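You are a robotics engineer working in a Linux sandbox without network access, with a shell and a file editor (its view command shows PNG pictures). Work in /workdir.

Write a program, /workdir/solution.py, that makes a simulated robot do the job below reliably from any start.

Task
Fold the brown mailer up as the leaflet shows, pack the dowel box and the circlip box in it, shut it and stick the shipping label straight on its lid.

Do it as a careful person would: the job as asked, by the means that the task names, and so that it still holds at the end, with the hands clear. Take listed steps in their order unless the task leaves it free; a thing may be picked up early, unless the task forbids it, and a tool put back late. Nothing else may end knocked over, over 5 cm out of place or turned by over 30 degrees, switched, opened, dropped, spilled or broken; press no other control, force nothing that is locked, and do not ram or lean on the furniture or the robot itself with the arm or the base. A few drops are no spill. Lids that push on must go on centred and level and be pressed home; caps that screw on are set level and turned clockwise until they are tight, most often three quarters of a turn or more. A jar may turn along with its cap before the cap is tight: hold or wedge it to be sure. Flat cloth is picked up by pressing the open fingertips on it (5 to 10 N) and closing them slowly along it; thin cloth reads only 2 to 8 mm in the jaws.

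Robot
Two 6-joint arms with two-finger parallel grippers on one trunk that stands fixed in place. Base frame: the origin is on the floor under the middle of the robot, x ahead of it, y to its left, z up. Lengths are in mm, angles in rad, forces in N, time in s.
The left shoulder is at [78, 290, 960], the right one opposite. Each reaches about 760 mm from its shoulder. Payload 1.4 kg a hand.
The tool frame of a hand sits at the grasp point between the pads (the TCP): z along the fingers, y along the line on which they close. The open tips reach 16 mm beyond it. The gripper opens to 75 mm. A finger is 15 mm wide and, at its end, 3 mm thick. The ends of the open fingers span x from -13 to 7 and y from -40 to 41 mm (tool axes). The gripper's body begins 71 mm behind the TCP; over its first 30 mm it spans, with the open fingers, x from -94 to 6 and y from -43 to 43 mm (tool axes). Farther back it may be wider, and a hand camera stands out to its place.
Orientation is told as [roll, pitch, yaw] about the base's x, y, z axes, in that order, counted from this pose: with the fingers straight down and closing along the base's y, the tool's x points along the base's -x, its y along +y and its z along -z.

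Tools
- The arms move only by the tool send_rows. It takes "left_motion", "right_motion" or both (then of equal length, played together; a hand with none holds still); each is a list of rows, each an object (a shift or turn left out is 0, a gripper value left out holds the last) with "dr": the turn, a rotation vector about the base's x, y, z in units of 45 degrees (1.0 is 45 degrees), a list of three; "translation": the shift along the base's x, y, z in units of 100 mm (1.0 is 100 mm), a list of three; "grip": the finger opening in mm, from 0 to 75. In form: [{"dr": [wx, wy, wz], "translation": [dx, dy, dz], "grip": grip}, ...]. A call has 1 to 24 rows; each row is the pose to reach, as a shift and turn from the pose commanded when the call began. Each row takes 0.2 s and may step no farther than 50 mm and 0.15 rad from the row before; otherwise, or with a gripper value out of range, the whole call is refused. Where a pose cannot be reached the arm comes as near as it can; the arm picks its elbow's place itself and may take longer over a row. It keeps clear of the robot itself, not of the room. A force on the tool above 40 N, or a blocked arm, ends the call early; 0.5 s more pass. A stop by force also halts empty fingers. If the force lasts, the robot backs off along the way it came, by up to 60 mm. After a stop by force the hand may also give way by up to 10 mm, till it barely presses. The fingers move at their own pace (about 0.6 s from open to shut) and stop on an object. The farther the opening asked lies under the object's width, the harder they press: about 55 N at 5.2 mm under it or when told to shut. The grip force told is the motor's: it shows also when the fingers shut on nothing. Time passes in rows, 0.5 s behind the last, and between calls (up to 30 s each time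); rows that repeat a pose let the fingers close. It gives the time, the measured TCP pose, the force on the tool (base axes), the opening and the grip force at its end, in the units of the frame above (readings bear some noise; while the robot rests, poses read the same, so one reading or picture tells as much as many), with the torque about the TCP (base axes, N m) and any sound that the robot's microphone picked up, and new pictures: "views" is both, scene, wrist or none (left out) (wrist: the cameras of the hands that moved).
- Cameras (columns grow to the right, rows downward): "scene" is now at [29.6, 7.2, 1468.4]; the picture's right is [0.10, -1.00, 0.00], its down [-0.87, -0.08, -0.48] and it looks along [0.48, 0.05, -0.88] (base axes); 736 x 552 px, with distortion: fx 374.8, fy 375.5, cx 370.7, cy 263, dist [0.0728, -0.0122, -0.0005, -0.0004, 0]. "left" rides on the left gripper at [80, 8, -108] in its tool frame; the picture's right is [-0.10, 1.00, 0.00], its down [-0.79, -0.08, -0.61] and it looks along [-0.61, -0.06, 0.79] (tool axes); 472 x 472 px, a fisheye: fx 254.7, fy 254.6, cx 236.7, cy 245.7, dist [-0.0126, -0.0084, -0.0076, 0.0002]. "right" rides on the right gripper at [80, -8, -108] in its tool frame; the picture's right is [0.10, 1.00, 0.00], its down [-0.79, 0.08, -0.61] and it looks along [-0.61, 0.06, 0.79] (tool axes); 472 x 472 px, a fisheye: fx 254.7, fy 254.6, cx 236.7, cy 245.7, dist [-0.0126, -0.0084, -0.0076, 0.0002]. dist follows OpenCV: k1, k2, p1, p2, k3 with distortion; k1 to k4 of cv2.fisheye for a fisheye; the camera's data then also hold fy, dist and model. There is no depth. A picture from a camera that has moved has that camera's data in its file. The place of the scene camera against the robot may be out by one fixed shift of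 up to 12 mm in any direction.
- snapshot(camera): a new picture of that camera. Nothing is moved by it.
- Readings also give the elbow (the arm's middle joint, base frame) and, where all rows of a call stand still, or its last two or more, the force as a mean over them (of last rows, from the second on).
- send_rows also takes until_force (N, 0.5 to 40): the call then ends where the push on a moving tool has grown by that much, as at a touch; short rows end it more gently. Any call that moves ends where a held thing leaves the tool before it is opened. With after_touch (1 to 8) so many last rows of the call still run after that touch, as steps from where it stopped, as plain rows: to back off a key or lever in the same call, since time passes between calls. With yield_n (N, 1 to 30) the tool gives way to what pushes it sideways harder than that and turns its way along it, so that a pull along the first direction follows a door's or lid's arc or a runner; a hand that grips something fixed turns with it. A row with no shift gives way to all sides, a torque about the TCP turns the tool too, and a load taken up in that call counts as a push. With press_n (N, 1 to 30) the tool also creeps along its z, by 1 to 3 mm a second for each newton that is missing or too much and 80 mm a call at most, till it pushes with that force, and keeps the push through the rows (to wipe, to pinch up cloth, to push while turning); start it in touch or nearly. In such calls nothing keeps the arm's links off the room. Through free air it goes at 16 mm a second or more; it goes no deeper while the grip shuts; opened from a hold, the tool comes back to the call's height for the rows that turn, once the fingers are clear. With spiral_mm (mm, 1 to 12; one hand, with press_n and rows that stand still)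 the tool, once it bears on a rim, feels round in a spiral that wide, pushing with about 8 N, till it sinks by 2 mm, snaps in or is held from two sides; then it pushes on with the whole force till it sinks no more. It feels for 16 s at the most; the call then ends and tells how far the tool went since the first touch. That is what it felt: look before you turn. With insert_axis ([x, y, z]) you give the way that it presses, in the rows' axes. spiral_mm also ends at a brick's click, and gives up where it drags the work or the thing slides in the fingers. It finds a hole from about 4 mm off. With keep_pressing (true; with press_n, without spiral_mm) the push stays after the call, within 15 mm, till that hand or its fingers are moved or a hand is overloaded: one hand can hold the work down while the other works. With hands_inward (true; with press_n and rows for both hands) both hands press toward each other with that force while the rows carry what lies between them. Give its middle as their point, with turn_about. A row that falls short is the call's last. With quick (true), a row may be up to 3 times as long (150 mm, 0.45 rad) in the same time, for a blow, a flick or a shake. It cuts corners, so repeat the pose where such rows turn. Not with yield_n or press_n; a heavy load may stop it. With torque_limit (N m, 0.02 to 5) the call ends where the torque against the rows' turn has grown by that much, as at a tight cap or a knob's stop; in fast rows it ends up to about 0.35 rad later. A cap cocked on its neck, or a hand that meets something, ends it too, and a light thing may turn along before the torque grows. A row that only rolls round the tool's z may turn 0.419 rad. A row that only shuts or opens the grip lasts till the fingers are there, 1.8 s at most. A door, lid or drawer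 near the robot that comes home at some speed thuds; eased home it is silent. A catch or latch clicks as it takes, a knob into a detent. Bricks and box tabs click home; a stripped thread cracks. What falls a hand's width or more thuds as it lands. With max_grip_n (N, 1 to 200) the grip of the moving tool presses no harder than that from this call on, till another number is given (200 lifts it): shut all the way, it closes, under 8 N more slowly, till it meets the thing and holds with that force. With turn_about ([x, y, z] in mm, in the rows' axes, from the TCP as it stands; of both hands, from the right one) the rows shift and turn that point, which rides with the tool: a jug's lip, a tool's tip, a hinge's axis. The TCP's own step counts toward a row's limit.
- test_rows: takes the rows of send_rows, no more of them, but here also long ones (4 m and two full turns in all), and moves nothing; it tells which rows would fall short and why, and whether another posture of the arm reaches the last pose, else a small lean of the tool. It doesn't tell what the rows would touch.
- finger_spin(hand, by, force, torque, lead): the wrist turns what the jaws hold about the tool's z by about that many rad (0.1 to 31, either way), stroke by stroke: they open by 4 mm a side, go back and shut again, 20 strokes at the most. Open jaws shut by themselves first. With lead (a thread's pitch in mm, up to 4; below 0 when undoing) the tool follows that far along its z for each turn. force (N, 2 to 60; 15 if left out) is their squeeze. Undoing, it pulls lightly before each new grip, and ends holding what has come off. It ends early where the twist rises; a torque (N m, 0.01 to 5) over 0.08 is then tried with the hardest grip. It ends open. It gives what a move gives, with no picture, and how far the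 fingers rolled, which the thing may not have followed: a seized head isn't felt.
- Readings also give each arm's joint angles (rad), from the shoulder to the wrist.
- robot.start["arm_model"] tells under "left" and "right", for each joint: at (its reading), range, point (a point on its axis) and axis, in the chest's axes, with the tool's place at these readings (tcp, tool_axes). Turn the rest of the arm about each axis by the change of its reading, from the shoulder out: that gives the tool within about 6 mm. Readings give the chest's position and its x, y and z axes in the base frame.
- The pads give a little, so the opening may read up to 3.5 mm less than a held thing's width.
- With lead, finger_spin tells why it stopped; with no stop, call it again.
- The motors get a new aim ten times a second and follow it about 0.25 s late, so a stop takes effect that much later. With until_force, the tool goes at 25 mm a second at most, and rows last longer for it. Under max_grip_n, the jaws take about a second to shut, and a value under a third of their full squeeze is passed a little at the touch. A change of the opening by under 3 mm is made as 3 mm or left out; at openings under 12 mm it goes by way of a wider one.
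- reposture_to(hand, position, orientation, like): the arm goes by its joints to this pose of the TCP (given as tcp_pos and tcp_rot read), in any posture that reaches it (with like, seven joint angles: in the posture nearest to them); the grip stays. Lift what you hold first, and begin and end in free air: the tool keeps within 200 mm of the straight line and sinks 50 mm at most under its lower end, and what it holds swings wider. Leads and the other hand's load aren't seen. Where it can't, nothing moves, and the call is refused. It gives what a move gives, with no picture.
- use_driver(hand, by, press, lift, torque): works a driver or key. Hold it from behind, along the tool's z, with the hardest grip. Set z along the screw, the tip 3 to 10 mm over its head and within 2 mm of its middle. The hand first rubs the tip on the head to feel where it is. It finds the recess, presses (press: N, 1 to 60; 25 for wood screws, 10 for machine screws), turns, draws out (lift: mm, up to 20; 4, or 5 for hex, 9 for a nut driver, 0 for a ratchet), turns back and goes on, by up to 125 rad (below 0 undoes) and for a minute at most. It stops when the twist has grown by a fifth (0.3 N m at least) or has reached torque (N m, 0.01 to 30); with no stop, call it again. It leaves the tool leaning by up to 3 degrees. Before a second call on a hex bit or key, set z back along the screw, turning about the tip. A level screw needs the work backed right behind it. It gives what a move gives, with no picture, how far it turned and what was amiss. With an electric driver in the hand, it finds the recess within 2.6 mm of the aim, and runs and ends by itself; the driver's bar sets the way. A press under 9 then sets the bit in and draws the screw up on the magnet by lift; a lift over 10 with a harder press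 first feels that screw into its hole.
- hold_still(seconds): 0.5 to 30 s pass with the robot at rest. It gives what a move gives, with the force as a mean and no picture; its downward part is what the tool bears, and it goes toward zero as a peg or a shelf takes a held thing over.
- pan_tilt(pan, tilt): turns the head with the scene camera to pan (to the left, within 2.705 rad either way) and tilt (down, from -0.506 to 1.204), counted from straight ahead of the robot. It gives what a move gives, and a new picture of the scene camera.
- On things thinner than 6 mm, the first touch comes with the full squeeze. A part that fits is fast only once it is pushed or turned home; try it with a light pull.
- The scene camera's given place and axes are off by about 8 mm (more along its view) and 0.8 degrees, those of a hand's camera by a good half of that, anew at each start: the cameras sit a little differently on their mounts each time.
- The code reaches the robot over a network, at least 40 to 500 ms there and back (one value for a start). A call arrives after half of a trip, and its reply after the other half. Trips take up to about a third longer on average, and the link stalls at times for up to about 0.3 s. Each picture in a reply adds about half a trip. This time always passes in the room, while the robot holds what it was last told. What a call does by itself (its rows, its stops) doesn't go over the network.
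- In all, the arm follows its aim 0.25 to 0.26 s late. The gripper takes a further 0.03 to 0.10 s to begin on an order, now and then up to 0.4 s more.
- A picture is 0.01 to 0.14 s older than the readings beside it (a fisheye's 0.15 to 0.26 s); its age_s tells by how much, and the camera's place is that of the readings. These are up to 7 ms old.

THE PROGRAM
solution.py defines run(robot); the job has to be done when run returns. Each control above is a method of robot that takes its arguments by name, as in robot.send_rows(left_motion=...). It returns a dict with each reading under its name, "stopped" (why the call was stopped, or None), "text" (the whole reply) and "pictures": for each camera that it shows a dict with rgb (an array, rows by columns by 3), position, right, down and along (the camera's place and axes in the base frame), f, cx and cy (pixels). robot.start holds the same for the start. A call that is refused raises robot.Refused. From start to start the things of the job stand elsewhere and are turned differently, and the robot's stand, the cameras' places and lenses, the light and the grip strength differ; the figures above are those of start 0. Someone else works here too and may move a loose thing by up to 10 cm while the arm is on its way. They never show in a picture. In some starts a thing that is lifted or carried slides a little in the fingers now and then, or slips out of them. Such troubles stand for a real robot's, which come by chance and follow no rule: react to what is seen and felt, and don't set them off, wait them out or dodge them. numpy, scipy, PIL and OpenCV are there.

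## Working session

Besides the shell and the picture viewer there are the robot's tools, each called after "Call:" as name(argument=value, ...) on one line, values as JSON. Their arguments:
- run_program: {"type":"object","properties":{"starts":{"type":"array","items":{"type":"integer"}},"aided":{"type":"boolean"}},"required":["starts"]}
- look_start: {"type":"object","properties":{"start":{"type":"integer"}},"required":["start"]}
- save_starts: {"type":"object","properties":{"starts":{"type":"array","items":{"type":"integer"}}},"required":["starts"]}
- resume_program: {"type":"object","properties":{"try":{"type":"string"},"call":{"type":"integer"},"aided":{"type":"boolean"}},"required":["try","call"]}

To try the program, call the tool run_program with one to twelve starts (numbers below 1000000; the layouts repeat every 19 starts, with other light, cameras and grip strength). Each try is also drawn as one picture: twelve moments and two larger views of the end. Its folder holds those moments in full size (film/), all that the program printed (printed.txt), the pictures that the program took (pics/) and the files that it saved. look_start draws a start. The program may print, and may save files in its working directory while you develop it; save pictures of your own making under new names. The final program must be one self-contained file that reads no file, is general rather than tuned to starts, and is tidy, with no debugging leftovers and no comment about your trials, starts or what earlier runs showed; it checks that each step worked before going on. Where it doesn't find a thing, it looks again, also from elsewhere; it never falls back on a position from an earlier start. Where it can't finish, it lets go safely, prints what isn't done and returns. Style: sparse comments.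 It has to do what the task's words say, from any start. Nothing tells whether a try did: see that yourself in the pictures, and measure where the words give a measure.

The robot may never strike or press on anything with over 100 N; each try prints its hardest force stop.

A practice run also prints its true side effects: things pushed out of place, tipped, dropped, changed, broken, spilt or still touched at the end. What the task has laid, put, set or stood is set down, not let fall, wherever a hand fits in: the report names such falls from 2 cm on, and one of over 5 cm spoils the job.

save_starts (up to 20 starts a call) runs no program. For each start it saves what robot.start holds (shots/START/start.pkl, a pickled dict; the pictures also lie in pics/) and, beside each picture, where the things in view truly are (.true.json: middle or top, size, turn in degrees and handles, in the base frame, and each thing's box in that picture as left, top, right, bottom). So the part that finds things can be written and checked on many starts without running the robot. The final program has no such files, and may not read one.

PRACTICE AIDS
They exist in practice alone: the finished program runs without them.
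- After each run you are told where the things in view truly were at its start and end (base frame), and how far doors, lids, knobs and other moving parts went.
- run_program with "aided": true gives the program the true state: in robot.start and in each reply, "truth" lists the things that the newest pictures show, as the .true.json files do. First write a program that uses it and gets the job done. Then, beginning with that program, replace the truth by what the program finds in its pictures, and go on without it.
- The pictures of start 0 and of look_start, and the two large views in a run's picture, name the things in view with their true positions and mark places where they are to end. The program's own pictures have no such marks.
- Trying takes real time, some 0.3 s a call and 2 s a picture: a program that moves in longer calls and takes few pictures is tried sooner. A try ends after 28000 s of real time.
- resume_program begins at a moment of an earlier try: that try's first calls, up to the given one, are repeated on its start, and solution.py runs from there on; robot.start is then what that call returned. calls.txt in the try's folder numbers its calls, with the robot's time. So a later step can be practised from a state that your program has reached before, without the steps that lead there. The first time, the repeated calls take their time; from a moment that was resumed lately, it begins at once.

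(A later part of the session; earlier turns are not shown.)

Call:
run_program(starts=[57,59,61,64,66,68,70,75,74,60,58,72], aided=true)

```text
start 57: the program ran to its end; ended at 815 s after 351 calls; force stops 0; side effects: none; picture: runs/106_start57/film.png
truly, at the start (base frame, mm): brown mailer middle [323.0, 43.0, 741.0], turned -91.0 degrees; dowel box middle [564.0, -256.0, 748.0], turned -102.0 degrees; brown mailer inside top [327.0, 42.0, 743.0], turned -91.0 degrees; circlip box middle [464.0, -216.0, 749.0], turned -3.0 degrees; shipping label middle [511.0, 326.0, 815.0], turned -60.0 degrees; brown mailer left outer wall middle [325.0, 162.0, 741.0], turned to -0.0 degrees (shut 90.0, open 0.0); brown mailer left wall top middle [326.0, 195.0, 741.0], turned to 0.0 degrees (shut 90.0, open 0.0); brown mailer left front ear middle [242.0, 153.0, 741.0], turned to -0.0 degrees (shut 90.0, open 0.0); brown mailer left inner wall middle [326.0, 229.0, 741.0], turned to 0.0 degrees (shut 90.0, open 0.0); brown mailer left back ear middle [408.0, 150.0, 741.0], turned to 0.0 degrees (shut 90.0, open 0.0); brown mailer front wall middle [239.0, 44.0, 741.0], turned to 0.0 degrees (shut 90.0, open 0.0); brown mailer back wall middle [408.0, 41.0, 741.0], turned to -0.0 degrees (shut 90.0, open 0.0); brown mailer left lid wing middle [493.0, 139.0, 741.0], turned to 0.0 degrees (shut 90.0, open 0.0); brown mailer lid middle [491.0, 40.0, 741.0], turned to -0.0 degrees (shut 90.0, open 0.0); brown mailer right front ear middle [238.0, -65.0, 741.0], turned to -0.0 degrees (shut 90.0, open 0.0); brown mailer right outer wall middle [321.0, -76.0, 741.0], turned to -0.0 degrees (shut 90.0, open 0.0)
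truly, at the end (base frame, mm): brown mailer middle [378.0, 4.0, 741.0], turned -88.0 degrees; brown mailer inside top [382.0, 4.0, 743.0], turned -88.0 degrees; shipping label middle [381.0, -17.0, 802.0], turned -89.0 degrees; lead boot middle [249.0, 545.0, 749.0], turned -90.0 degrees; lead boot middle [249.0, 600.0, 749.0], turned -90.0 degrees; ignition lead middle [400.0, 539.0, 745.0]; lead boot middle [249.0, 655.0, 749.0], turned -90.0 degrees; ignition lead middle [400.0, 594.0, 745.0]; ignition lead middle [400.0, 649.0, 745.0]; label feeder middle [549.0, 348.0, 777.0], turned -60.0 degrees; lead boot middle [551.0, 545.0, 749.0], turned -90.0 degrees; brown mailer left wall top middle [375.0, 89.0, 803.0], turned to 80.4 degrees (shut 90.0, open 0.0); brown mailer left front ear middle [345.0, 88.0, 771.0], turned to 89.5 degrees (shut 90.0, open 0.0); brown mailer right wall top middle [381.0, -81.0, 802.0], turned to 92.8 degrees (shut 90.0, open 0.0); lead boot middle [551.0, 600.0, 749.0], turned -90.0 degrees; brown mailer left outer wall middle [375.0, 93.0, 772.0], turned to 89.6 degrees (shut 90.0, open 0.0)
truly, parts that move: brown mailer left outer wall turns from 90 (shut) to 0 (open) degrees: -0 at the start, -0 to 90.4 on the way, 89.6 at the end; brown mailer left wall top turns from 90 (shut) to 0 (open) degrees: 0 at the start, 0 to 98.7 on the way, 80.4 at the end; brown mailer left front ear turns from 90 (shut) to 0 (open) degrees: -0 at the start, -75.2 to 156 on the way, 89.5 at the end; brown mailer left inner wall turns from 90 (shut) to 0 (open) degrees: 0 at the start, 0 to 109.3 on the way, 98.8 at the end; brown mailer left back ear turns from 90 (shut) to 0 (open) degrees: 0 at the start, -28.3 to 154.4 on the way, 89.5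 at the end; brown mailer front wall turns from 90 (shut) to 0 (open) degrees: 0 at the start, 0 to 160.1 on the way, 89.4 at the end; brown mailer back wall turns from 90 (shut) to 0 (open) degrees: -0 at the start, -0 to 148.7 on the way, 91.1 at the end; brown mailer left lid wing turns from 90 (shut) to 0 (open) degrees: 0 at the start, -1.5 to 172 on the way, 103.1 at the end
end

start 59: the program ran to its end; ended at 805 s after 325 calls; force stops 0; side effects: none; picture: runs/106_start59/film.png
truly, at the start (base frame, mm): brown mailer middle [426.0, -30.0, 741.0], turned -83.0 degrees; dowel box middle [580.0, -194.0, 748.0], turned 133.0 degrees; brown mailer inside top [430.0, -30.0, 743.0], turned -83.0 degrees; circlip box middle [374.0, -335.0, 749.0], turned -161.0 degrees; shipping label middle [502.0, 404.0, 815.0], turned -96.0 degrees; brown mailer right front ear middle [357.0, -149.0, 741.0], turned to -0.0 degrees (shut 90.0, open 0.0); brown mailer right inner wall middle [450.0, -215.0, 741.0], turned to 0.0 degrees (shut 90.0, open 0.0); brown mailer right wall top middle [446.0, -182.0, 741.0], turned to 0.0 degrees (shut 90.0, open 0.0); brown mailer right outer wall middle [441.0, -148.0, 741.0], turned to -0.0 degrees (shut 90.0, open 0.0); brown mailer left front ear middle [329.0, 67.0, 741.0], turned to -0.0 degrees (shut 90.0, open 0.0); brown mailer left inner wall middle [401.0, 154.0, 741.0], turned to 0.0 degrees (shut 90.0, open 0.0); brown mailer left wall top middle [406.0, 121.0, 741.0], turned to 0.0 degrees (shut 90.0, open 0.0); brown mailer left outer wall middle [410.0, 88.0, 741.0], turned to -0.0 degrees (shut 90.0, open 0.0); brown mailer front wall middle [342.0, -41.0, 741.0], turned to 0.0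 degrees (shut 90.0, open 0.0); brown mailer right back ear middle [522.0, -127.0, 741.0], turned to 0.0 degrees (shut 90.0, open 0.0); brown mailer left back ear middle [494.0, 88.0, 741.0], turned to 0.0 degrees (shut 90.0, open 0.0)
truly, at the end (base frame, mm): brown mailer middle [387.0, -8.0, 741.0], turned -93.0 degrees; brown mailer inside top [391.0, -8.0, 743.0], turned -93.0 degrees; circlip box middle [393.0, 24.0, 752.0], turned 176.0 degrees; shipping label middle [390.0, -26.0, 802.0], turned -93.0 degrees; lead boot middle [349.0, 545.0, 749.0], turned -90.0 degrees; lead boot middle [349.0, 600.0, 749.0], turned -90.0 degrees; lead boot middle [349.0, 655.0, 749.0], turned -90.0 degrees; ignition lead middle [500.0, 539.0, 745.0]; label feeder middle [545.0, 399.0, 777.0], turned -96.0 degrees; ignition lead middle [500.0, 594.0, 745.0]; brown mailer right wall top middle [383.0, -93.0, 803.0], turned to 82.3 degrees (shut 90.0, open 0.0); ignition lead middle [500.0, 649.0, 745.0]; brown mailer right front ear middle [352.0, -91.0, 771.0], turned to 89.5 degrees (shut 90.0, open 0.0); brown mailer right outer wall middle [383.0, -96.0, 772.0], turned to 89.6 degrees (shut 90.0, open 0.0); brown mailer right inner wall middle [383.0, -89.0, 773.0], turned to 97.0 degrees (shut 90.0, open 0.0); brown mailer right lid wing middle [385.0, -80.0, 778.0], turned to 103.2 degrees (shut 90.0, open 0.0)
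truly, parts that move: brown mailer right front ear turns from 90 (shut) to 0 (open) degrees: -0 at the start, -74.3 to 160.3 on the way, 89.5 at the end; brown mailer right inner wall turns from 90 (shut) to 0 (open) degrees: 0 at the start, 0 to 111.3 on the way, 97 at the end; brown mailer right wall top turns from 90 (shut) to 0 (open) degrees: 0 at the start, 0 to 98.7 on the way, 82.3 at the end; brown mailer right outer wall turns from 90 (shut) to 0 (open) degrees: -0 at the start, -0 to 90.5 on the way, 89.6 at the end; brown mailer left front ear turns from 90 (shut) to 0 (open) degrees: -0 at the start, -74.3 to 157 on the way, 89.5 at the end; brown mailer left inner wall turns from 90 (shut) to 0 (open) degrees: 0 at the start, -0.3 to 108.4 on the way, 94.3 at the end; brown mailer left wall top turns from 90 (shut) to 0 (open) degrees: 0 at the start, 0 to 98.4 on the way, 85 at the end; brown mailer left outer wall turns from 90 (shut) to 0 (open) degrees: -0 at the start, -0 to 90.5 on the way, 89.6 at the end
end

start 61: the program ran to its end; ended at 753 s after 345 calls; force stops 0; side effects: none; picture: runs/106_start61/film.png
truly, at the start (base frame, mm): brown mailer middle [354.0, -57.0, 741.0], turned -100.0 degrees; dowel box middle [518.0, -352.0, 748.0], turned -79.0 degrees; brown mailer inside top [358.0, -57.0, 743.0], turned -100.0 degrees; circlip box middle [320.0, -363.0, 749.0], turned -121.0 degrees; shipping label middle [444.0, 198.0, 815.0], turned -74.0 degrees; brown mailer right inner wall middle [321.0, -240.0, 741.0], turned to 0.0 degrees (shut 90.0, open 0.0); brown mailer right wall top middle [327.0, -207.0, 741.0], turned to 0.0 degrees (shut 90.0, open 0.0); brown mailer right outer wall middle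 [333.0, -174.0, 741.0], turned to -0.0 degrees (shut 90.0, open 0.0); brown mailer left front ear middle [291.0, 65.0, 741.0], turned to -0.0 degrees (shut 90.0, open 0.0); brown mailer front wall middle [271.0, -42.0, 741.0], turned to 0.0 degrees (shut 90.0, open 0.0); brown mailer right front ear middle [253.0, -149.0, 741.0], turned to -0.0 degrees (shut 90.0, open 0.0); brown mailer left outer wall middle [374.0, 60.0, 741.0], turned to -0.0 degrees (shut 90.0, open 0.0); brown mailer right back ear middle [417.0, -178.0, 741.0], turned to 0.0 degrees (shut 90.0, open 0.0); brown mailer left wall top middle [380.0, 94.0, 741.0], turned to 0.0 degrees (shut 90.0, open 0.0); brown mailer left inner wall middle [386.0, 127.0, 741.0], turned to 0.0 degrees (shut 90.0, open 0.0); brown mailer left back ear middle [454.0, 36.0, 741.0], turned to 0.0 degrees (shut 90.0, open 0.0)
truly, at the end (base frame, mm): brown mailer middle [380.0, -66.0, 741.0], turned -91.0 degrees; brown mailer inside top [384.0, -66.0, 743.0], turned -91.0 degrees; shipping label middle [384.0, -86.0, 802.0], turned -91.0 degrees; lead boot middle [249.0, 445.0, 749.0], turned -90.0 degrees; lead boot middle [249.0, 500.0, 749.0], turned -90.0 degrees; lead boot middle [249.0, 555.0, 749.0], turned -90.0 degrees; ignition lead middle [400.0, 439.0, 745.0]; ignition lead middle [400.0, 494.0, 745.0]; ignition lead middle [400.0, 549.0, 745.0]; brown mailer right wall top middle [378.0, -151.0, 803.0], turned to 81.8 degrees (shut 90.0, open 0.0); brown mailer right front ear middle [348.0, -150.0, 771.0], turned to 89.5 degrees (shut 90.0, open 0.0); brown mailer right outer wall middle [378.0, -154.0, 772.0], turned to 89.6 degrees (shut 90.0, open 0.0); brown mailer right inner wall middle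 [378.0, -147.0, 773.0], turned to 97.5 degrees (shut 90.0, open 0.0); brown mailer right back ear middle [408.0, -151.0, 770.0], turned to 89.5 degrees (shut 90.0, open 0.0); lead boot middle [551.0, 445.0, 749.0], turned -90.0 degrees; lead boot middle [551.0, 500.0, 749.0], turned -90.0 degrees
truly, parts that move: brown mailer right inner wall turns from 90 (shut) to 0 (open) degrees: 0 at the start, 0 to 109.3 on the way, 97.5 at the end; brown mailer right wall top turns from 90 (shut) to 0 (open) degrees: 0 at the start, 0 to 98.8 on the way, 81.8 at the end; brown mailer right outer wall turns from 90 (shut) to 0 (open) degrees: -0 at the start, -0 to 90.4 on the way, 89.6 at the end; brown mailer left front ear turns from 90 (shut) to 0 (open) degrees: -0 at the start, -73.5 to 154.6 on the way, 89.5 at the end; brown mailer front wall turns from 90 (shut) to 0 (open) degrees: 0 at the start, 0 to 159.6 on the way, 89.3 at the end; brown mailer right front ear turns from 90 (shut) to 0 (open) degrees: -0 at the start, -73.5 to 156.8 on the way, 89.5 at the end; brown mailer left outer wall turns from 90 (shut) to 0 (open) degrees: -0 at the start, -0 to 90.5 on the way, 89.5 at the end; brown mailer right back ear turns from 90 (shut) to 0 (open) degrees: 0 at the start, -29.6 to 154.1 on the way, 89.5 at the end
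end

start 64: the program ran to its end; ended at 670 s after 277 calls; force stops 0; side effects: mb mailer lid is still touched; mb mailer flap is still touched; picture: runs/106_start64/film.png
truly, at the start (base frame, mm): brown mailer middle [445.0, -102.0, 741.0], turned -71.0 degrees; dowel box middle [648.0, -342.0, 748.0], turned 105.0 degrees; brown mailer inside top [448.0, -100.0, 743.0], turned -71.0 degrees; circlip box middle [553.0, -357.0, 749.0], turned -104.0 degrees; shipping label middle [648.0, 209.0, 815.0], turned -105.0 degrees; brown mailer left front ear middle [330.0, -27.0, 741.0], turned to -0.0 degrees (shut 90.0, open 0.0); brown mailer left inner wall middle [383.0, 74.0, 741.0], turned to 0.0 degrees (shut 90.0, open 0.0); brown mailer left wall top middle [394.0, 43.0, 741.0], turned to 0.0 degrees (shut 90.0, open 0.0); brown mailer left outer wall middle [405.0, 11.0, 741.0], turned to -0.0 degrees (shut 90.0, open 0.0); brown mailer front wall middle [365.0, -129.0, 741.0], turned to 0.0 degrees (shut 90.0, open 0.0); brown mailer left back ear middle [487.0, 28.0, 741.0], turned to 0.0 degrees (shut 90.0, open 0.0); brown mailer right front ear middle [402.0, -232.0, 741.0], turned to -0.0 degrees (shut 90.0, open 0.0); brown mailer right outer wall middle [484.0, -214.0, 741.0], turned to -0.0 degrees (shut 90.0, open 0.0); brown mailer right wall top middle [495.0, -246.0, 741.0], turned to 0.0 degrees (shut 90.0, open 0.0); brown mailer right inner wall middle [506.0, -277.0, 741.0], turned to 0.0 degrees (shut 90.0, open 0.0); brown mailer back wall middle [524.0, -74.0, 741.0], turned to -0.0 degrees (shut 90.0, open 0.0)
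truly, at the end (base frame, mm): brown mailer middle [327.0, -156.0, 765.0], turned -116.0 degrees; dowel box middle [327.0, -185.0, 776.0], turned 152.0 degrees; brown mailer inside top [331.0, -158.0, 765.0], turned -116.0 degrees; circlip box middle [358.0, -132.0, 767.0], turned 152.0 degrees; shipping label middle [648.0, 209.0, 815.0], turned -105.0 degrees; brown mailer tuck flap middle [380.0, -159.0, 913.0], turned to 99.8 degrees (shut 90.0, open 0.0); brown mailer lid middle [397.0, -175.0, 864.0], turned to 9.0 degrees (shut 90.0, open 0.0); brown mailer right lid wing middle [347.0, -229.0, 876.0], turned to 103.2 degrees (shut 90.0, open 0.0); brown mailer right wall top middle [306.0, -230.0, 836.0], turned to 85.3 degrees (shut 90.0, open 0.0); brown mailer left lid wing middle [409.0, -101.0, 856.0], turned to 103.3 degrees (shut 90.0, open 0.0); brown mailer back wall middle [382.0, -180.0, 783.0], turned to 88.7 degrees (shut 90.0, open 0.0); brown mailer right inner wall middle [300.0, -228.0, 806.0], turned to 94.0 degrees (shut 90.0, open 0.0); brown mailer right outer wall middle [297.0, -234.0, 807.0], turned to 89.6 degrees (shut 90.0, open 0.0); brown mailer front wall middle [288.0, -131.0, 805.0], turned to 90.7 degrees (shut 90.0, open 0.0); brown mailer left wall top middle [380.0, -78.0, 812.0], turned to 87.4 degrees (shut 90.0, open 0.0); brown mailer left inner wall middle [371.0, -83.0, 784.0], turned to 91.9 degrees (shut 90.0, open 0.0)
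truly, parts that move: brown mailer left front ear turns from 90 (shut) to 0 (open) degrees: -0 at the start, -74.4 to 155.3 on the way, 89.5 at the end; brown mailer left inner wall turns from 90 (shut) to 0 (open) degrees: 0 at the start, -2.4 to 104.9 on the way, 91.9 at the end; brown mailer left wall top turns from 90 (shut) to 0 (open) degrees: 0 at the start, 0 to 98.2 on the way, 87.4 at the end; brown mailer left outer wall turns from 90 (shut) to 0 (open) degrees: -0 at the start, -0 to 90.4 on the way, 89.6 at the end; brown mailer front wall turns from 90 (shut) to 0 (open) degrees: 0 at the start, 0 to 159.9 on the way, 90.7 at the end; brown mailer left back ear turns from 90 (shut) to 0 (open) degrees: 0 at the start, -29.2 to 127.6 on the way, 89.5 at the end; brown mailer right front ear turns from 90 (shut) to 0 (open) degrees: -0 at the start, -74.4 to 155.9 on the way, 89.5 at the end; brown mailer right outer wall turns from 90 (shut) to 0 (open) degrees: -0 at the start, -0 to 90.4 on the way, 89.6 at the end
FAILED 10 shutting the lid the lid is not shut call 274

start 66: the program ran to its end; ended at 847 s after 366 calls; force stops 0; side effects: none; picture: runs/106_start66/film.png
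truly, at the start (base frame, mm): brown mailer middle [385.0, -100.0, 741.0], turned -94.0 degrees; dowel box middle [484.0, -343.0, 748.0], turned 98.0 degrees; brown mailer inside top [389.0, -101.0, 743.0], turned -94.0 degrees; circlip box middle [658.0, -277.0, 749.0], turned 8.0 degrees; shipping label middle [639.0, 240.0, 815.0], turned -110.0 degrees; brown mailer right front ear middle [295.0, -203.0, 741.0], turned to -0.0 degrees (shut 90.0, open 0.0); brown mailer right wall top middle [374.0, -253.0, 741.0], turned to 0.0 degrees (shut 90.0, open 0.0); brown mailer right outer wall middle [377.0, -219.0, 741.0], turned to -0.0 degrees (shut 90.0, open 0.0); brown mailer right inner wall middle [372.0, -286.0, 741.0], turned to 0.0 degrees (shut 90.0, open 0.0); brown mailer left front ear middle [310.0, 14.0, 741.0], turned to -0.0 degrees (shut 90.0, open 0.0); brown mailer front wall middle [301.0, -95.0, 741.0], turned to -0.0 degrees (shut 90.0, open 0.0); brown mailer right back ear middle [460.0, -215.0, 741.0], turned to 0.0 degrees (shut 90.0, open 0.0); brown mailer left wall top middle [396.0, 52.0, 741.0], turned to 0.0 degrees (shut 90.0, open 0.0); brown mailer left outer wall middle [394.0, 18.0, 741.0], turned to -0.0 degrees (shut 90.0, open 0.0); brown mailer left inner wall middle [398.0, 85.0, 741.0], turned to 0.0 degrees (shut 90.0, open 0.0); brown mailer back wall middle [470.0, -107.0, 741.0], turned to -0.0 degrees (shut 90.0, open 0.0)
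truly, at the end (base frame, mm): brown mailer middle [380.0, -7.0, 741.0], turned -90.0 degrees; brown mailer inside top [384.0, -7.0, 743.0], turned -90.0 degrees; shipping label middle [385.0, -27.0, 802.0], turned -89.0 degrees; lead boot middle [349.0, 445.0, 749.0], turned -90.0 degrees; lead boot middle [349.0, 500.0, 749.0], turned -90.0 degrees; lead boot middle [349.0, 555.0, 749.0], turned -90.0 degrees; ignition lead middle [500.0, 439.0, 745.0]; ignition lead middle [500.0, 494.0, 745.0]; ignition lead middle [500.0, 549.0, 745.0]; brown mailer right wall top middle [380.0, -92.0, 803.0], turned to 90.3 degrees (shut 90.0, open 0.0); brown mailer right front ear middle [349.0, -92.0, 771.0], turned to 89.5 degrees (shut 90.0, open 0.0); brown mailer right outer wall middle [380.0, -96.0, 772.0], turned to 89.5 degrees (shut 90.0, open 0.0); brown mailer right inner wall middle [380.0, -88.0, 772.0], turned to 89.0 degrees (shut 90.0, open 0.0); brown mailer left wall top middle [381.0, 78.0, 802.0], turned to 91.7 degrees (shut 90.0, open 0.0); brown mailer right lid wing middle [381.0, -79.0, 778.0], turned to 101.9 degrees (shut 90.0, open 0.0); brown mailer left front ear middle [351.0, 78.0, 771.0], turned to 89.5 degrees (shut 90.0, open 0.0)
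truly, parts that move: brown mailer right front ear turns from 90 (shut) to 0 (open) degrees: -0 at the start, -75.3 to 156 on the way, 89.5 at the end; brown mailer right wall top turns from 90 (shut) to 0 (open) degrees: 0 at the start, 0 to 98.7 on the way, 90.3 at the end; brown mailer right outer wall turns from 90 (shut) to 0 (open) degrees: -0 at the start, -0 to 90.5 on the way, 89.5 at the end; brown mailer right inner wall turns from 90 (shut) to 0 (open) degrees: 0 at the start, -2.4 to 109.3 on the way, 89 at the end; brown mailer left front ear turns from 90 (shut) to 0 (open) degrees: -0 at the start, -75.3 to 154.9 on the way, 89.5 at the end; brown mailer front wall turns from 90 (shut) to 0 (open) degrees: -0 at the start, -0 to 160.2 on the way, 89.4 at the end; brown mailer right back ear turns from 90 (shut) to 0 (open) degrees: 0 at the start, -29 to 152.7 on the way, 89.5 at the end; brown mailer left wall top turns from 90 (shut) to 0 (open) degrees: 0 at the start, 0 to 99.2 on the way, 91.7 at the end
end

start 68: the program ran to its end; ended at 746 s after 302 calls; force stops 1, the hardest at 40 N; side effects: none; picture: runs/106_start68/film.png
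truly, at the start (base frame, mm): brown mailer middle [439.0, 31.0, 741.0], turned -83.0 degrees; dowel box middle [637.0, -212.0, 748.0], turned 139.0 degrees; brown mailer inside top [443.0, 31.0, 743.0], turned -83.0 degrees; circlip box middle [529.0, -292.0, 749.0], turned 0.0 degrees; shipping label middle [578.0, 273.0, 815.0], turned -69.0 degrees; brown mailer left front ear middle [344.0, 129.0, 741.0], turned to -0.0 degrees (shut 90.0, open 0.0); brown mailer front wall middle [356.0, 21.0, 741.0], turned to 0.0 degrees (shut 90.0, open 0.0); brown mailer left outer wall middle [425.0, 149.0, 741.0], turned to -0.0 degrees (shut 90.0, open 0.0); brown mailer left wall top middle [421.0, 183.0, 741.0], turned to 0.0 degrees (shut 90.0, open 0.0); brown mailer left inner wall middle [418.0, 216.0, 741.0], turned to 0.0 degrees (shut 90.0, open 0.0); brown mailer left back ear middle [509.0, 148.0, 741.0], turned to 0.0 degrees (shut 90.0, open 0.0); brown mailer right front ear middle [369.0, -87.0, 741.0], turned to -0.0 degrees (shut 90.0, open 0.0); brown mailer back wall middle [523.0, 41.0, 741.0], turned to -0.0 degrees (shut 90.0, open 0.0); brown mailer right outer wall middle [453.0, -87.0, 741.0], turned to -0.0 degrees (shut 90.0, open 0.0); brown mailer right wall top middle [457.0, -121.0, 741.0], turned to 0.0 degrees (shut 90.0, open 0.0); brown mailer right back ear middle [534.0, -67.0, 741.0], turned to 0.0 degrees (shut 90.0, open 0.0)
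truly, at the end (base frame, mm): circlip box middle [411.0, 55.0, 752.0], turned 1.0 degrees; shipping label middle [578.0, 273.0, 815.0], turned -69.0 degrees; brown mailer left wall top middle [408.0, 104.0, 803.0], turned to 85.5 degrees (shut 90.0, open 0.0); brown mailer left lid wing middle [406.0, 91.0, 804.0], turned to 102.9 degrees (shut 90.0, open 0.0); brown mailer left outer wall middle [408.0, 107.0, 772.0], turned to 89.5 degrees (shut 90.0, open 0.0); brown mailer left inner wall middle [408.0, 100.0, 773.0], turned to 93.8 degrees (shut 90.0, open 0.0); brown mailer right wall top middle [412.0, -66.0, 803.0], turned to 83.4 degrees (shut 90.0, open 0.0); brown mailer right lid wing middle [409.0, -56.0, 804.0], turned to 95.8 degrees (shut 90.0, open 0.0); brown mailer right outer wall middle [412.0, -70.0, 772.0], turned to 89.6 degrees (shut 90.0, open 0.0); brown mailer right inner wall middle [412.0, -63.0, 773.0], turned to 95.9 degrees (shut 90.0, open 0.0); brown mailer lid middle [417.0, 19.0, 824.0], turned to 66.7 degrees (shut 90.0, open 0.0); brown mailer tuck flap middle [364.0, 18.0, 818.0], turned to 102.7 degrees (shut 90.0, open 0.0); label feeder middle [618.0, 288.0, 777.0], turned -69.0 degrees; brown mailer front wall middle [356.0, 17.0, 772.0], turned to 89.3 degrees (shut 90.0, open 0.0); ignition lead middle [500.0, 489.0, 745.0]; lead boot middle [349.0, 495.0, 749.0], turned -90.0 degrees
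truly, parts that move: brown mailer left front ear turns from 90 (shut) to 0 (open) degrees: -0 at the start, -75.2 to 153 on the way, 89.5 at the end; brown mailer front wall turns from 90 (shut) to 0 (open) degrees: 0 at the start, 0 to 160.2 on the way, 89.3 at the end; brown mailer left outer wall turns from 90 (shut) to 0 (open) degrees: -0 at the start, -0 to 90.5 on the way, 89.5 at the end; brown mailer left wall top turns from 90 (shut) to 0 (open) degrees: 0 at the start, 0 to 98.9 on the way, 85.5 at the end; brown mailer left inner wall turns from 90 (shut) to 0 (open) degrees: 0 at the start, 0 to 113.4 on the way, 93.8 at the end; brown mailer left back ear turns from 90 (shut) to 0 (open) degrees: 0 at the start, -28.4 to 155.2 on the way, 89.5 at the end; brown mailer right front ear turns from 90 (shut) to 0 (open) degrees: -0 at the start, -75.2 to 156.8 on the way, 89.5 at the end; brown mailer back wall turns from 90 (shut) to 0 (open) degrees: -0 at the start, -0 to 148.6 on the way, 90.8 at the end
FAILED 10 shutting the lid the lid is not shut call 299

start 70: the program ran to its end; ended at 777 s after 354 calls; force stops 0; side effects: none; picture: runs/106_start70/film.png
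truly, at the start (base frame, mm): brown mailer middle [409.0, 54.0, 741.0], turned 119.0 degrees; dowel box middle [445.0, -316.0, 748.0], turned 100.0 degrees; brown mailer inside top [406.0, 52.0, 743.0], turned 119.0 degrees; circlip box middle [320.0, -271.0, 749.0], turned -19.0 degrees; shipping label middle [598.0, 270.0, 815.0], turned -63.0 degrees; brown mailer right back ear middle [284.0, 109.0, 741.0], turned to 0.0 degrees (shut 90.0, open 0.0); brown mailer right outer wall middle [352.0, 158.0, 741.0], turned to -0.0 degrees (shut 90.0, open 0.0); brown mailer right wall top middle [335.0, 188.0, 741.0], turned to 0.0 degrees (shut 90.0, open 0.0); brown mailer back wall middle [335.0, 13.0, 741.0], turned to -0.0 degrees (shut 90.0, open 0.0); brown mailer left lid wing middle [311.0, -114.0, 741.0], turned to 0.0 degrees (shut 90.0, open 0.0); brown mailer right lid wing middle [214.0, 59.0, 741.0], turned to 0.0 degrees (shut 90.0, open 0.0); brown mailer right inner wall middle [319.0, 217.0, 741.0], turned to 0.0 degrees (shut 90.0, open 0.0); brown mailer left back ear middle [389.0, -81.0, 741.0], turned to 0.0 degrees (shut 90.0, open 0.0); brown mailer right front ear middle [429.0, 189.0, 741.0], turned to -0.0 degrees (shut 90.0, open 0.0); brown mailer lid middle [263.0, -27.0, 741.0], turned to -0.0 degrees (shut 90.0, open 0.0); brown mailer front wall middle [483.0, 95.0, 741.0], turned to 0.0 degrees (shut 90.0, open 0.0)
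truly, at the end (base frame, mm): brown mailer middle [382.0, 16.0, 741.0], turned -89.0 degrees; brown mailer inside top [386.0, 16.0, 743.0], turned -89.0 degrees; circlip box middle [378.0, 48.0, 752.0], turned 2.0 degrees; shipping label middle [385.0, -2.0, 802.0], turned -89.0 degrees; lead boot middle [299.0, 495.0, 749.0], turned -90.0 degrees; lead boot middle [299.0, 550.0, 749.0], turned -90.0 degrees; lead boot middle [299.0, 605.0, 749.0], turned -90.0 degrees; ignition lead middle [450.0, 489.0, 745.0]; ignition lead middle [450.0, 544.0, 745.0]; ignition lead middle [450.0, 599.0, 745.0]; brown mailer left wall top middle [380.0, 102.0, 803.0], turned to 84.9 degrees (shut 90.0, open 0.0); brown mailer left front ear middle [349.0, 101.0, 771.0], turned to 89.5 degrees (shut 90.0, open 0.0); brown mailer left outer wall middle [379.0, 105.0, 772.0], turned to 89.6 degrees (shut 90.0, open 0.0); brown mailer left inner wall middle [380.0, 98.0, 773.0], turned to 94.4 degrees (shut 90.0, open 0.0); brown mailer left lid wing middle [381.0, 88.0, 778.0], turned to 103.0 degrees (shut 90.0, open 0.0); brown mailer left back ear middle [409.0, 102.0, 770.0], turned to 89.5 degrees (shut 90.0, open 0.0)
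truly, parts that move: brown mailer right back ear turns from 90 (shut) to 0 (open) degrees: 0 at the start, -24.6 to 129.4 on the way, 89.5 at the end; brown mailer right outer wall turns from 90 (shut) to 0 (open) degrees: -0 at the start, -0 to 90.5 on the way, 89.5 at the end; brown mailer right wall top turns from 90 (shut) to 0 (open) degrees: 0 at the start, 0 to 99.2 on the way, 90.8 at the end; brown mailer back wall turns from 90 (shut) to 0 (open) degrees: -0 at the start, -0 to 147.1 on the way, 91.1 at the end; brown mailer left lid wing turns from 90 (shut) to 0 (open) degrees: 0 at the start, -1.5 to 172 on the way, 103 at the end; brown mailer right lid wing turns from 90 (shut) to 0 (open) degrees: 0 at the start, -1.5 to 172 on the way, 102.9 at the end; brown mailer right inner wall turns from 90 (shut) to 0 (open) degrees: 0 at the start, -1 to 104.2 on the way, 88.5 at the end; brown mailer left back ear turns from 90 (shut) to 0 (open) degrees: 0 at the start, -24.6 to 154.8 on the way, 89.5 at the end
end

start 75: the program ran to its end; ended at 811 s after 331 calls; force stops 0; side effects: none; picture: runs/106_start75/film.png
truly, at the start (base frame, mm): brown mailer middle [416.0, 19.0, 741.0], turned -56.0 degrees; dowel box middle [567.0, -270.0, 748.0], turned 43.0 degrees; brown mailer inside top [419.0, 21.0, 743.0], turned -56.0 degrees; circlip box middle [428.0, -331.0, 749.0], turned -108.0 degrees; shipping label middle [535.0, 308.0, 815.0], turned -95.0 degrees; brown mailer left outer wall middle [348.0, 117.0, 741.0], turned to -0.0 degrees (shut 90.0, open 0.0); brown mailer left wall top middle [329.0, 145.0, 741.0], turned to 0.0 degrees (shut 90.0, open 0.0); brown mailer left front ear middle [286.0,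 62.0, 741.0], turned to -0.0 degrees (shut 90.0, open 0.0); brown mailer left inner wall middle [310.0, 173.0, 741.0], turned to 0.0 degrees (shut 90.0, open 0.0); brown mailer left back ear middle [423.0, 156.0, 741.0], turned to 0.0 degrees (shut 90.0, open 0.0); brown mailer front wall middle [346.0, -28.0, 741.0], turned to 0.0 degrees (shut 90.0, open 0.0); brown mailer back wall middle [485.0, 67.0, 741.0], turned to -0.0 degrees (shut 90.0, open 0.0); brown mailer left lid wing middle [498.0, 196.0, 741.0], turned to 0.0 degrees (shut 90.0, open 0.0); brown mailer lid middle [554.0, 114.0, 741.0], turned to -0.0 degrees (shut 90.0, open 0.0); brown mailer right front ear middle [408.0, -118.0, 741.0], turned to -0.0 degrees (shut 90.0, open 0.0); brown mailer right outer wall middle [483.0, -79.0, 741.0], turned to -0.0 degrees (shut 90.0, open 0.0)
truly, at the end (base frame, mm): brown mailer middle [395.0, 15.0, 741.0], turned -91.0 degrees; brown mailer inside top [399.0, 15.0, 743.0], turned -91.0 degrees; shipping label middle [396.0, -4.0, 802.0], turned -91.0 degrees; lead boot middle [349.0, 495.0, 749.0], turned -90.0 degrees; lead boot middle [349.0, 550.0, 749.0], turned -90.0 degrees; lead boot middle [349.0, 605.0, 749.0], turned -90.0 degrees; ignition lead middle [500.0, 489.0, 745.0]; ignition lead middle [500.0, 544.0, 745.0]; ignition lead middle [500.0, 599.0, 745.0]; brown mailer left wall top middle [396.0, 101.0, 802.0], turned to 92.2 degrees (shut 90.0, open 0.0); brown mailer left front ear middle [365.0, 101.0, 771.0], turned to 89.5 degrees (shut 90.0, open 0.0); label feeder middle [578.0, 305.0, 777.0], turned -95.0 degrees; brown mailer left outer wall middle [396.0, 104.0, 772.0], turned to 89.6 degrees (shut 90.0, open 0.0); brown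 mailer left inner wall middle [396.0, 97.0, 772.0], turned to 87.1 degrees (shut 90.0, open 0.0); brown mailer left lid wing middle [397.0, 87.0, 778.0], turned to 103.1 degrees (shut 90.0, open 0.0); brown mailer right wall top middle [394.0, -70.0, 802.0], turned to 92.4 degrees (shut 90.0, open 0.0)
truly, parts that move: brown mailer left outer wall turns from 90 (shut) to 0 (open) degrees: -0 at the start, -0 to 90.4 on the way, 89.6 at the end; brown mailer left wall top turns from 90 (shut) to 0 (open) degrees: 0 at the start, 0 to 99.1 on the way, 92.2 at the end; brown mailer left front ear turns from 90 (shut) to 0 (open) degrees: -0 at the start, -75.1 to 156.1 on the way, 89.5 at the end; brown mailer left inner wall turns from 90 (shut) to 0 (open) degrees: 0 at the start, -1.4 to 108.6 on the way, 87.1 at the end; brown mailer left back ear turns from 90 (shut) to 0 (open) degrees: 0 at the start, -28.1 to 156.4 on the way, 89.5 at the end; brown mailer front wall turns from 90 (shut) to 0 (open) degrees: 0 at the start, 0 to 160.1 on the way, 89.4 at the end; brown mailer back wall turns from 90 (shut) to 0 (open) degrees: -0 at the start, -0 to 148.6 on the way, 91 at the end; brown mailer left lid wing turns from 90 (shut) to 0 (open) degrees: 0 at the start, -1.5 to 172 on the way, 103.1 at the end
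end

start 74: the program ran to its end; ended at 880 s after 389 calls; force stops 0; side effects: none; picture: runs/106_start74/film.png
truly, at the start (base frame, mm): brown mailer middle [300.0, -19.0, 741.0], turned -116.0 degrees; dowel box middle [412.0, -333.0, 748.0], turned 10.0 degrees; brown mailer inside top [304.0, -21.0, 743.0], turned -116.0 degrees; circlip box middle [279.0, -326.0, 749.0], turned -120.0 degrees; shipping label middle [496.0, 179.0, 815.0], turned -66.0 degrees; brown mailer front wall middle [224.0, 17.0, 741.0], turned to 0.0 degrees (shut 90.0, open 0.0); brown mailer left front ear middle [273.0, 115.0, 741.0], turned to -0.0 degrees (shut 90.0, open 0.0); brown mailer left outer wall middle [352.0, 88.0, 741.0], turned to -0.0 degrees (shut 90.0, open 0.0); brown mailer left wall top middle [367.0, 118.0, 741.0], turned to 0.0 degrees (shut 90.0, open 0.0); brown mailer back wall middle [376.0, -56.0, 741.0], turned to -0.0 degrees (shut 90.0, open 0.0); brown mailer right front ear middle [178.0, -81.0, 741.0], turned to -0.0 degrees (shut 90.0, open 0.0); brown mailer left back ear middle [422.0, 42.0, 741.0], turned to 0.0 degrees (shut 90.0, open 0.0); brown mailer right outer wall middle [248.0, -127.0, 741.0], turned to -0.0 degrees (shut 90.0, open 0.0); brown mailer left inner wall middle [381.0, 148.0, 741.0], turned to 0.0 degrees (shut 90.0, open 0.0); brown mailer right wall top middle [234.0, -157.0, 741.0], turned to 0.0 degrees (shut 90.0, open 0.0); brown mailer right back ear middle [328.0, -154.0, 741.0], turned to 0.0 degrees (shut 90.0, open 0.0)
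truly, at the end (base frame, mm): brown mailer middle [374.0, -79.0, 741.0], turned -98.0 degrees; brown mailer inside top [378.0, -79.0, 743.0], turned -98.0 degrees; circlip box middle [383.0, -46.0, 752.0], turned 170.0 degrees; shipping label middle [374.0, -100.0, 802.0], turned -100.0 degrees; lead boot middle [249.0, 445.0, 749.0], turned -90.0 degrees; lead boot middle [249.0, 500.0, 749.0], turned -90.0 degrees; lead boot middle [249.0, 555.0, 749.0], turned -90.0 degrees; ignition lead middle [400.0, 439.0, 745.0]; ignition lead middle [400.0, 494.0, 745.0]; ignition lead middle [400.0, 549.0, 745.0]; brown mailer right wall top middle [362.0, -163.0, 803.0], turned to 88.7 degrees (shut 90.0, open 0.0); brown mailer right front ear middle [332.0, -159.0, 771.0], turned to 89.5 degrees (shut 90.0, open 0.0); brown mailer right outer wall middle [361.0, -166.0, 772.0], turned to 89.5 degrees (shut 90.0, open 0.0); brown mailer right inner wall middle [362.0, -159.0, 773.0], turned to 90.7 degrees (shut 90.0, open 0.0); brown mailer right back ear middle [391.0, -167.0, 770.0], turned to 89.5 degrees (shut 90.0, open 0.0); lead boot middle [551.0, 445.0, 749.0], turned -90.0 degrees
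truly, parts that move: brown mailer front wall turns from 90 (shut) to 0 (open) degrees: 0 at the start, 0 to 159.3 on the way, 89.3 at the end; brown mailer left front ear turns from 90 (shut) to 0 (open) degrees: -0 at the start, -72.6 to 154.7 on the way, 89.5 at the end; brown mailer left outer wall turns from 90 (shut) to 0 (open) degrees: -0 at the start, -0 to 90.4 on the way, 89.5 at the end; brown mailer left wall top turns from 90 (shut) to 0 (open) degrees: 0 at the start, 0 to 98 on the way, 88.2 at the end; brown mailer back wall turns from 90 (shut) to 0 (open) degrees: -0 at the start, -0 to 149 on the way, 91.1 at the end; brown mailer right front ear turns from 90 (shut) to 0 (open) degrees: -0 at the start, -72.6 to 155 on the way, 89.5 at the end; brown mailer left back ear turns from 90 (shut) to 0 (open) degrees: 0 at the start, -29.5 to 113.6 on the way, 89.5 at the end; brown mailer right outer wall turns from 90 (shut) to 0 (open) degrees: -0 at the start, -0 to 90.4 on the way, 89.5 at the end
end

start 60: the program ran to its end; ended at 812 s after 356 calls; force stops 0; side effects: none; picture: runs/106_start60/film.png
truly, at the start (base frame, mm): brown mailer middle [405.0, -4.0, 741.0], turned 164.0 degrees; dowel box middle [577.0, -271.0, 748.0], turned -169.0 degrees; brown mailer inside top [404.0, -8.0, 743.0], turned 164.0 degrees; circlip box middle [307.0, -302.0, 749.0], turned 154.0 degrees; shipping label middle [455.0, 355.0, 815.0], turned -127.0 degrees; brown mailer right front ear middle [323.0, 106.0, 741.0], turned to -0.0 degrees (shut 90.0, open 0.0); brown mailer tuck flap middle [336.0, -241.0, 741.0], turned to -0.0 degrees (shut 90.0, open 0.0); brown mailer lid middle [358.0, -165.0, 741.0], turned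 to -0.0 degrees (shut 90.0, open 0.0); brown mailer right outer wall middle [290.0, 29.0, 741.0], turned to -0.0 degrees (shut 90.0, open 0.0); brown mailer right wall top middle [258.0, 39.0, 741.0], turned to 0.0 degrees (shut 90.0, open 0.0); brown mailer right inner wall middle [226.0, 48.0, 741.0], turned to 0.0 degrees (shut 90.0, open 0.0); brown mailer front wall middle [428.0, 77.0, 741.0], turned to 0.0 degrees (shut 90.0, open 0.0); brown mailer right lid wing middle [263.0, -137.0, 741.0], turned to 0.0 degrees (shut 90.0, open 0.0); brown mailer left lid wing middle [454.0, -192.0, 741.0], turned to 0.0 degrees (shut 90.0, open 0.0); brown mailer back wall middle [381.0, -85.0, 741.0], turned to -0.0 degrees (shut 90.0, open 0.0); brown mailer right back ear middle [277.0, -53.0, 741.0], turned to 0.0 degrees (shut 90.0, open 0.0)
truly, at the end (base frame, mm): brown mailer middle [409.0, 3.0, 741.0], turned -85.0 degrees; brown mailer inside top [413.0, 4.0, 743.0], turned -85.0 degrees; circlip box middle [410.0, 37.0, 752.0], turned 5.0 degrees; shipping label middle [414.0, -13.0, 802.0], turned -85.0 degrees; lead boot middle [249.0, 495.0, 749.0], turned -90.0 degrees; lead boot middle [249.0, 550.0, 749.0], turned -90.0 degrees; lead boot middle [249.0, 605.0, 749.0], turned -90.0 degrees; ignition lead middle [400.0, 489.0, 745.0]; ignition lead middle [400.0, 544.0, 745.0]; ignition lead middle [400.0, 599.0, 745.0]; label feeder middle [489.0, 329.0, 777.0], turned -127.0 degrees; lead boot middle [551.0, 495.0, 749.0], turned -90.0 degrees; lead boot middle [551.0, 550.0, 749.0], turned -90.0 degrees; brown mailer left wall top middle [402.0, 88.0, 802.0], turned to 91.9 degrees (shut 90.0, open 0.0); lead boot middle [551.0, 605.0, 749.0],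 turned -90.0 degrees; brown mailer right wall top middle [416.0, -81.0, 802.0], turned to 91.2 degrees (shut 90.0, open 0.0)
truly, parts that move: brown mailer right front ear turns from 90 (shut) to 0 (open) degrees: -0 at the start, -74.8 to 154.4 on the way, 89.5 at the end; brown mailer tuck flap turns from 90 (shut) to 0 (open) degrees: -0 at the start, -0 to 115.5 on the way, 88.2 at the end; brown mailer lid turns from 90 (shut) to 0 (open) degrees: -0 at the start, -56.7 to 91.4 on the way, 91.4 at the end; brown mailer right outer wall turns from 90 (shut) to 0 (open) degrees: -0 at the start, -0 to 90.4 on the way, 89.5 at the end; brown mailer right wall top turns from 90 (shut) to 0 (open) degrees: 0 at the start, 0 to 98.8 on the way, 91.2 at the end; brown mailer right inner wall turns from 90 (shut) to 0 (open) degrees: 0 at the start, 0 to 107.5 on the way, 88.1 at the end; brown mailer front wall turns from 90 (shut) to 0 (open) degrees: 0 at the start, 0 to 160 on the way, 89.3 at the end; brown mailer right lid wing turns from 90 (shut) to 0 (open) degrees: 0 at the start, -1.4 to 172 on the way, 103.2 at the end
end

start 58: the program ran to its end; ended at 850 s after 313 calls; force stops 0; side effects: mb mailer lid is still touched; mb mailer flap is still touched; picture: runs/106_start58/film.png
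truly, at the start (base frame, mm): brown mailer middle [459.0, 17.0, 741.0], turned 153.0 degrees; dowel box middle [549.0, -294.0, 748.0], turned 144.0 degrees; brown mailer inside top [457.0, 13.0, 743.0], turned 153.0 degrees; circlip box middle [353.0, -437.0, 749.0], turned -11.0 degrees; shipping label middle [518.0, 240.0, 815.0], turned -90.0 degrees; brown mailer right wall top middle [322.0, 85.0, 741.0], turned to 0.0 degrees (shut 90.0, open 0.0); brown mailer tuck flap middle [349.0, -204.0, 741.0], turned to -0.0 degrees (shut 90.0, open 0.0); brown mailer right inner wall middle [292.0, 100.0, 741.0], turned to 0.0 degrees (shut 90.0, open 0.0); brown mailer right outer wall middle [352.0, 70.0, 741.0], turned to -0.0 degrees (shut 90.0, open 0.0); brown mailer lid middle [384.0, -133.0, 741.0], turned to -0.0 degrees (shut 90.0, open 0.0); brown mailer right front ear middle [399.0, 140.0, 741.0], turned to -0.0 degrees (shut 90.0, open 0.0); brown mailer right back ear middle [325.0, -9.0, 741.0], turned to 0.0 degrees (shut 90.0, open 0.0); brown mailer right lid wing middle [295.0, -89.0, 741.0], turned to 0.0 degrees (shut 90.0, open 0.0); brown mailer left lid wing middle [473.0, -178.0, 741.0], turned to 0.0 degrees (shut 90.0, open 0.0); brown mailer back wall middle [421.0, -59.0, 741.0], turned to -0.0 degrees (shut 90.0, open 0.0); brown mailer front wall middle [497.0, 92.0, 741.0], turned to 0.0 degrees (shut 90.0, open 0.0)
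truly, at the end (base frame, mm): brown mailer middle [327.0, -136.0, 787.0], turned -111.0 degrees; dowel box middle [329.0, -170.0, 790.0], turned 154.0 degrees; circlip box middle [357.0, -111.0, 781.0], turned -26.0 degrees; shipping label middle [518.0, 240.0, 815.0], turned -90.0 degrees; brown mailer tuck flap middle [412.0, -155.0, 923.0], turned to -0.2 degrees (shut 90.0, open 0.0); brown mailer lid middle [407.0, -161.0, 844.0], turned to 43.6 degrees (shut 90.0, open 0.0); brown mailer right lid wing middle [361.0, -220.0, 852.0], turned to 103.1 degrees (shut 90.0, open 0.0); brown mailer right wall top middle [338.0, -227.0, 838.0], turned to 92.9 degrees (shut 90.0, open 0.0); brown mailer right inner wall middle [319.0, -218.0, 816.0], turned to 86.4 degrees (shut 90.0, open 0.0); brown mailer front wall middle [313.0, -125.0, 846.0], turned to 90.8 degrees (shut 90.0, open 0.0); brown mailer right outer wall middle [316.0, -224.0, 817.0], turned to 89.6 degrees (shut 90.0, open 0.0); brown mailer left lid wing middle [412.0, -87.0, 838.0], turned to 103.1 degrees (shut 90.0, open 0.0); brown mailer back wall middle [383.0, -160.0, 771.0], turned to 89.2 degrees (shut 90.0, open 0.0); label feeder middle [561.0, 240.0, 777.0], turned -90.0 degrees; brown mailer left wall top middle [400.0, -69.0, 823.0], turned to 81.2 degrees (shut 90.0, open 0.0); brown mailer left inner wall middle [378.0, -67.0, 802.0], turned to 98.1 degrees (shut 90.0, open 0.0)
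truly, parts that move: brown mailer right wall top turns from 90 (shut) to 0 (open) degrees: 0 at the start, 0 to 98.1 on the way, 92.9 at the end; brown mailer tuck flap turns from 90 (shut) to 0 (open) degrees: -0 at the start, -32.1 to 36.6 on the way, -0.2 at the end; brown mailer right inner wall turns from 90 (shut) to 0 (open) degrees: 0 at the start, -0.3 to 102.5 on the way, 86.4 at the end; brown mailer right outer wall turns from 90 (shut) to 0 (open) degrees: -0 at the start, -0 to 90.4 on the way, 89.6 at the end; brown mailer lid turns from 90 (shut) to 0 (open) degrees: -0 at the start, -56.8 to 86.5 on the way, 43.6 at the end; brown mailer right front ear turns from 90 (shut) to 0 (open) degrees: -0 at the start, -73.4 to 156.6 on the way, 89.5 at the end; brown mailer right back ear turns from 90 (shut) to 0 (open) degrees: 0 at the start, -29.9 to 137.6 on the way, 89.5 at the end; brown mailer right lid wing turns from 90 (shut) to 0 (open) degrees: 0 at the start, -1.5 to 172 on the way, 103.1 at the end
FAILED 10 shutting the lid the lid is not shut call 310

start 72: the program ran to its end; ended at 1180 s after 405 calls; force stops 0; side effects: mb mailer front is still touched; picture: runs/106_start72/film.png
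truly, at the start (base frame, mm): brown mailer middle [468.0, -63.0, 741.0], turned -106.0 degrees; dowel box middle [565.0, -263.0, 748.0], turned -56.0 degrees; brown mailer inside top [472.0, -65.0, 743.0], turned -106.0 degrees; circlip box middle [450.0, -364.0, 749.0], turned -145.0 degrees; shipping label middle [529.0, 252.0, 815.0], turned -91.0 degrees; brown mailer front wall middle [387.0, -40.0, 741.0], turned to 0.0 degrees (shut 90.0, open 0.0); brown mailer left front ear middle [418.0, 64.0, 741.0], turned to -0.0 degrees (shut 90.0, open 0.0); brown mailer right front ear middle [359.0, -145.0, 741.0], turned to -0.0 degrees (shut 90.0, open 0.0); brown mailer left outer wall middle [501.0, 51.0, 741.0], turned to -0.0 degrees (shut 90.0, open 0.0); brown mailer left wall top middle [510.0, 84.0, 741.0], turned to 0.0 degrees (shut 90.0, open 0.0); brown mailer left inner wall middle [519.0, 116.0, 741.0], turned to 0.0 degrees (shut 90.0, open 0.0); brown mailer right outer wall middle [436.0, -178.0, 741.0], turned to -0.0 degrees (shut 90.0, open 0.0); brown mailer right wall top middle [427.0, -211.0, 741.0], turned to 0.0 degrees (shut 90.0, open 0.0); brown mailer back wall middle [550.0, -87.0, 741.0], turned to -0.0 degrees (shut 90.0, open 0.0); brown mailer left back ear middle [578.0, 18.0, 741.0], turned to 0.0 degrees (shut 90.0, open 0.0); brown mailer right inner wall middle [418.0, -243.0, 741.0], turned to 0.0 degrees (shut 90.0, open 0.0)
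truly, at the end (base frame, mm): brown mailer middle [378.0, -130.0, 741.0], turned -89.0 degrees; dowel box middle [567.0, -308.0, 748.0], turned 1.0 degrees; brown mailer inside top [382.0, -129.0, 743.0], turned -89.0 degrees; circlip box middle [450.0, -364.0, 749.0], turned -145.0 degrees; shipping label middle [529.0, 252.0, 815.0], turned -91.0 degrees; brown mailer right wall top middle [380.0, -215.0, 802.0], turned to 91.7 degrees (shut 90.0, open 0.0); brown mailer front wall middle [325.0, -131.0, 772.0], turned to 91.3 degrees (shut 90.0, open 0.0); brown mailer right inner wall middle [380.0, -211.0, 772.0], turned to 87.6 degrees (shut 90.0, open 0.0); brown mailer right outer wall middle [380.0, -218.0, 772.0], turned to 89.6 degrees (shut 90.0, open 0.0); brown mailer back wall middle [432.0, -128.0, 772.0], turned to 90.3 degrees (shut 90.0, open 0.0); brown mailer left inner wall middle [375.0, 8.0, 785.0], turned to 27.1 degrees (shut 90.0, open 0.0); brown mailer left lid wing middle [451.0, -29.0, 851.0], turned to -0.3 degrees (shut 90.0, open 0.0); brown mailer right lid wing middle [456.0, -227.0, 850.0], turned to -0.6 degrees (shut 90.0, open 0.0); brown mailer left front ear middle [346.0, -43.0, 770.0], turned to 84.3 degrees (shut 90.0, open 0.0); brown mailer left wall top middle [375.0, 19.0, 754.0], turned to 77.1 degrees (shut 90.0, open 0.0); brown mailer lid middle [453.0, -128.0, 850.0], turned to -24.8 degrees (shut 90.0, open 0.0)
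truly, parts that move: brown mailer front wall turns from 90 (shut) to 0 (open) degrees: 0 at the start, 0 to 160.5 on the way, 91.3 at the end; brown mailer left front ear turns from 90 (shut) to 0 (open) degrees: -0 at the start, -76.4 to 156.2 on the way, 84.3 at the end; brown mailer right front ear turns from 90 (shut) to 0 (open) degrees: -0 at the start, -76.4 to 156.6 on the way, 89.5 at the end; brown mailer left outer wall turns from 90 (shut) to 0 (open) degrees: -0 at the start, -0.3 to 66.9 on the way, 8.9 at the end; brown mailer left wall top turns from 90 (shut) to 0 (open) degrees: 0 at the start, 0 to 135.5 on the way, 77.1 at the end; brown mailer left inner wall turns from 90 (shut) to 0 (open) degrees: 0 at the start, -0.1 to 54.1 on the way, 27.1 at the end; brown mailer right outer wall turns from 90 (shut) to 0 (open) degrees: -0 at the start, -0 to 90.4 on the way, 89.6 at the end; brown mailer right wall top turns from 90 (shut) to 0 (open) degrees: 0 at the start, 0 to 98.9 on the way, 91.7 at the end
FAILED 7 the other side an inner wall did not lock call 402
```

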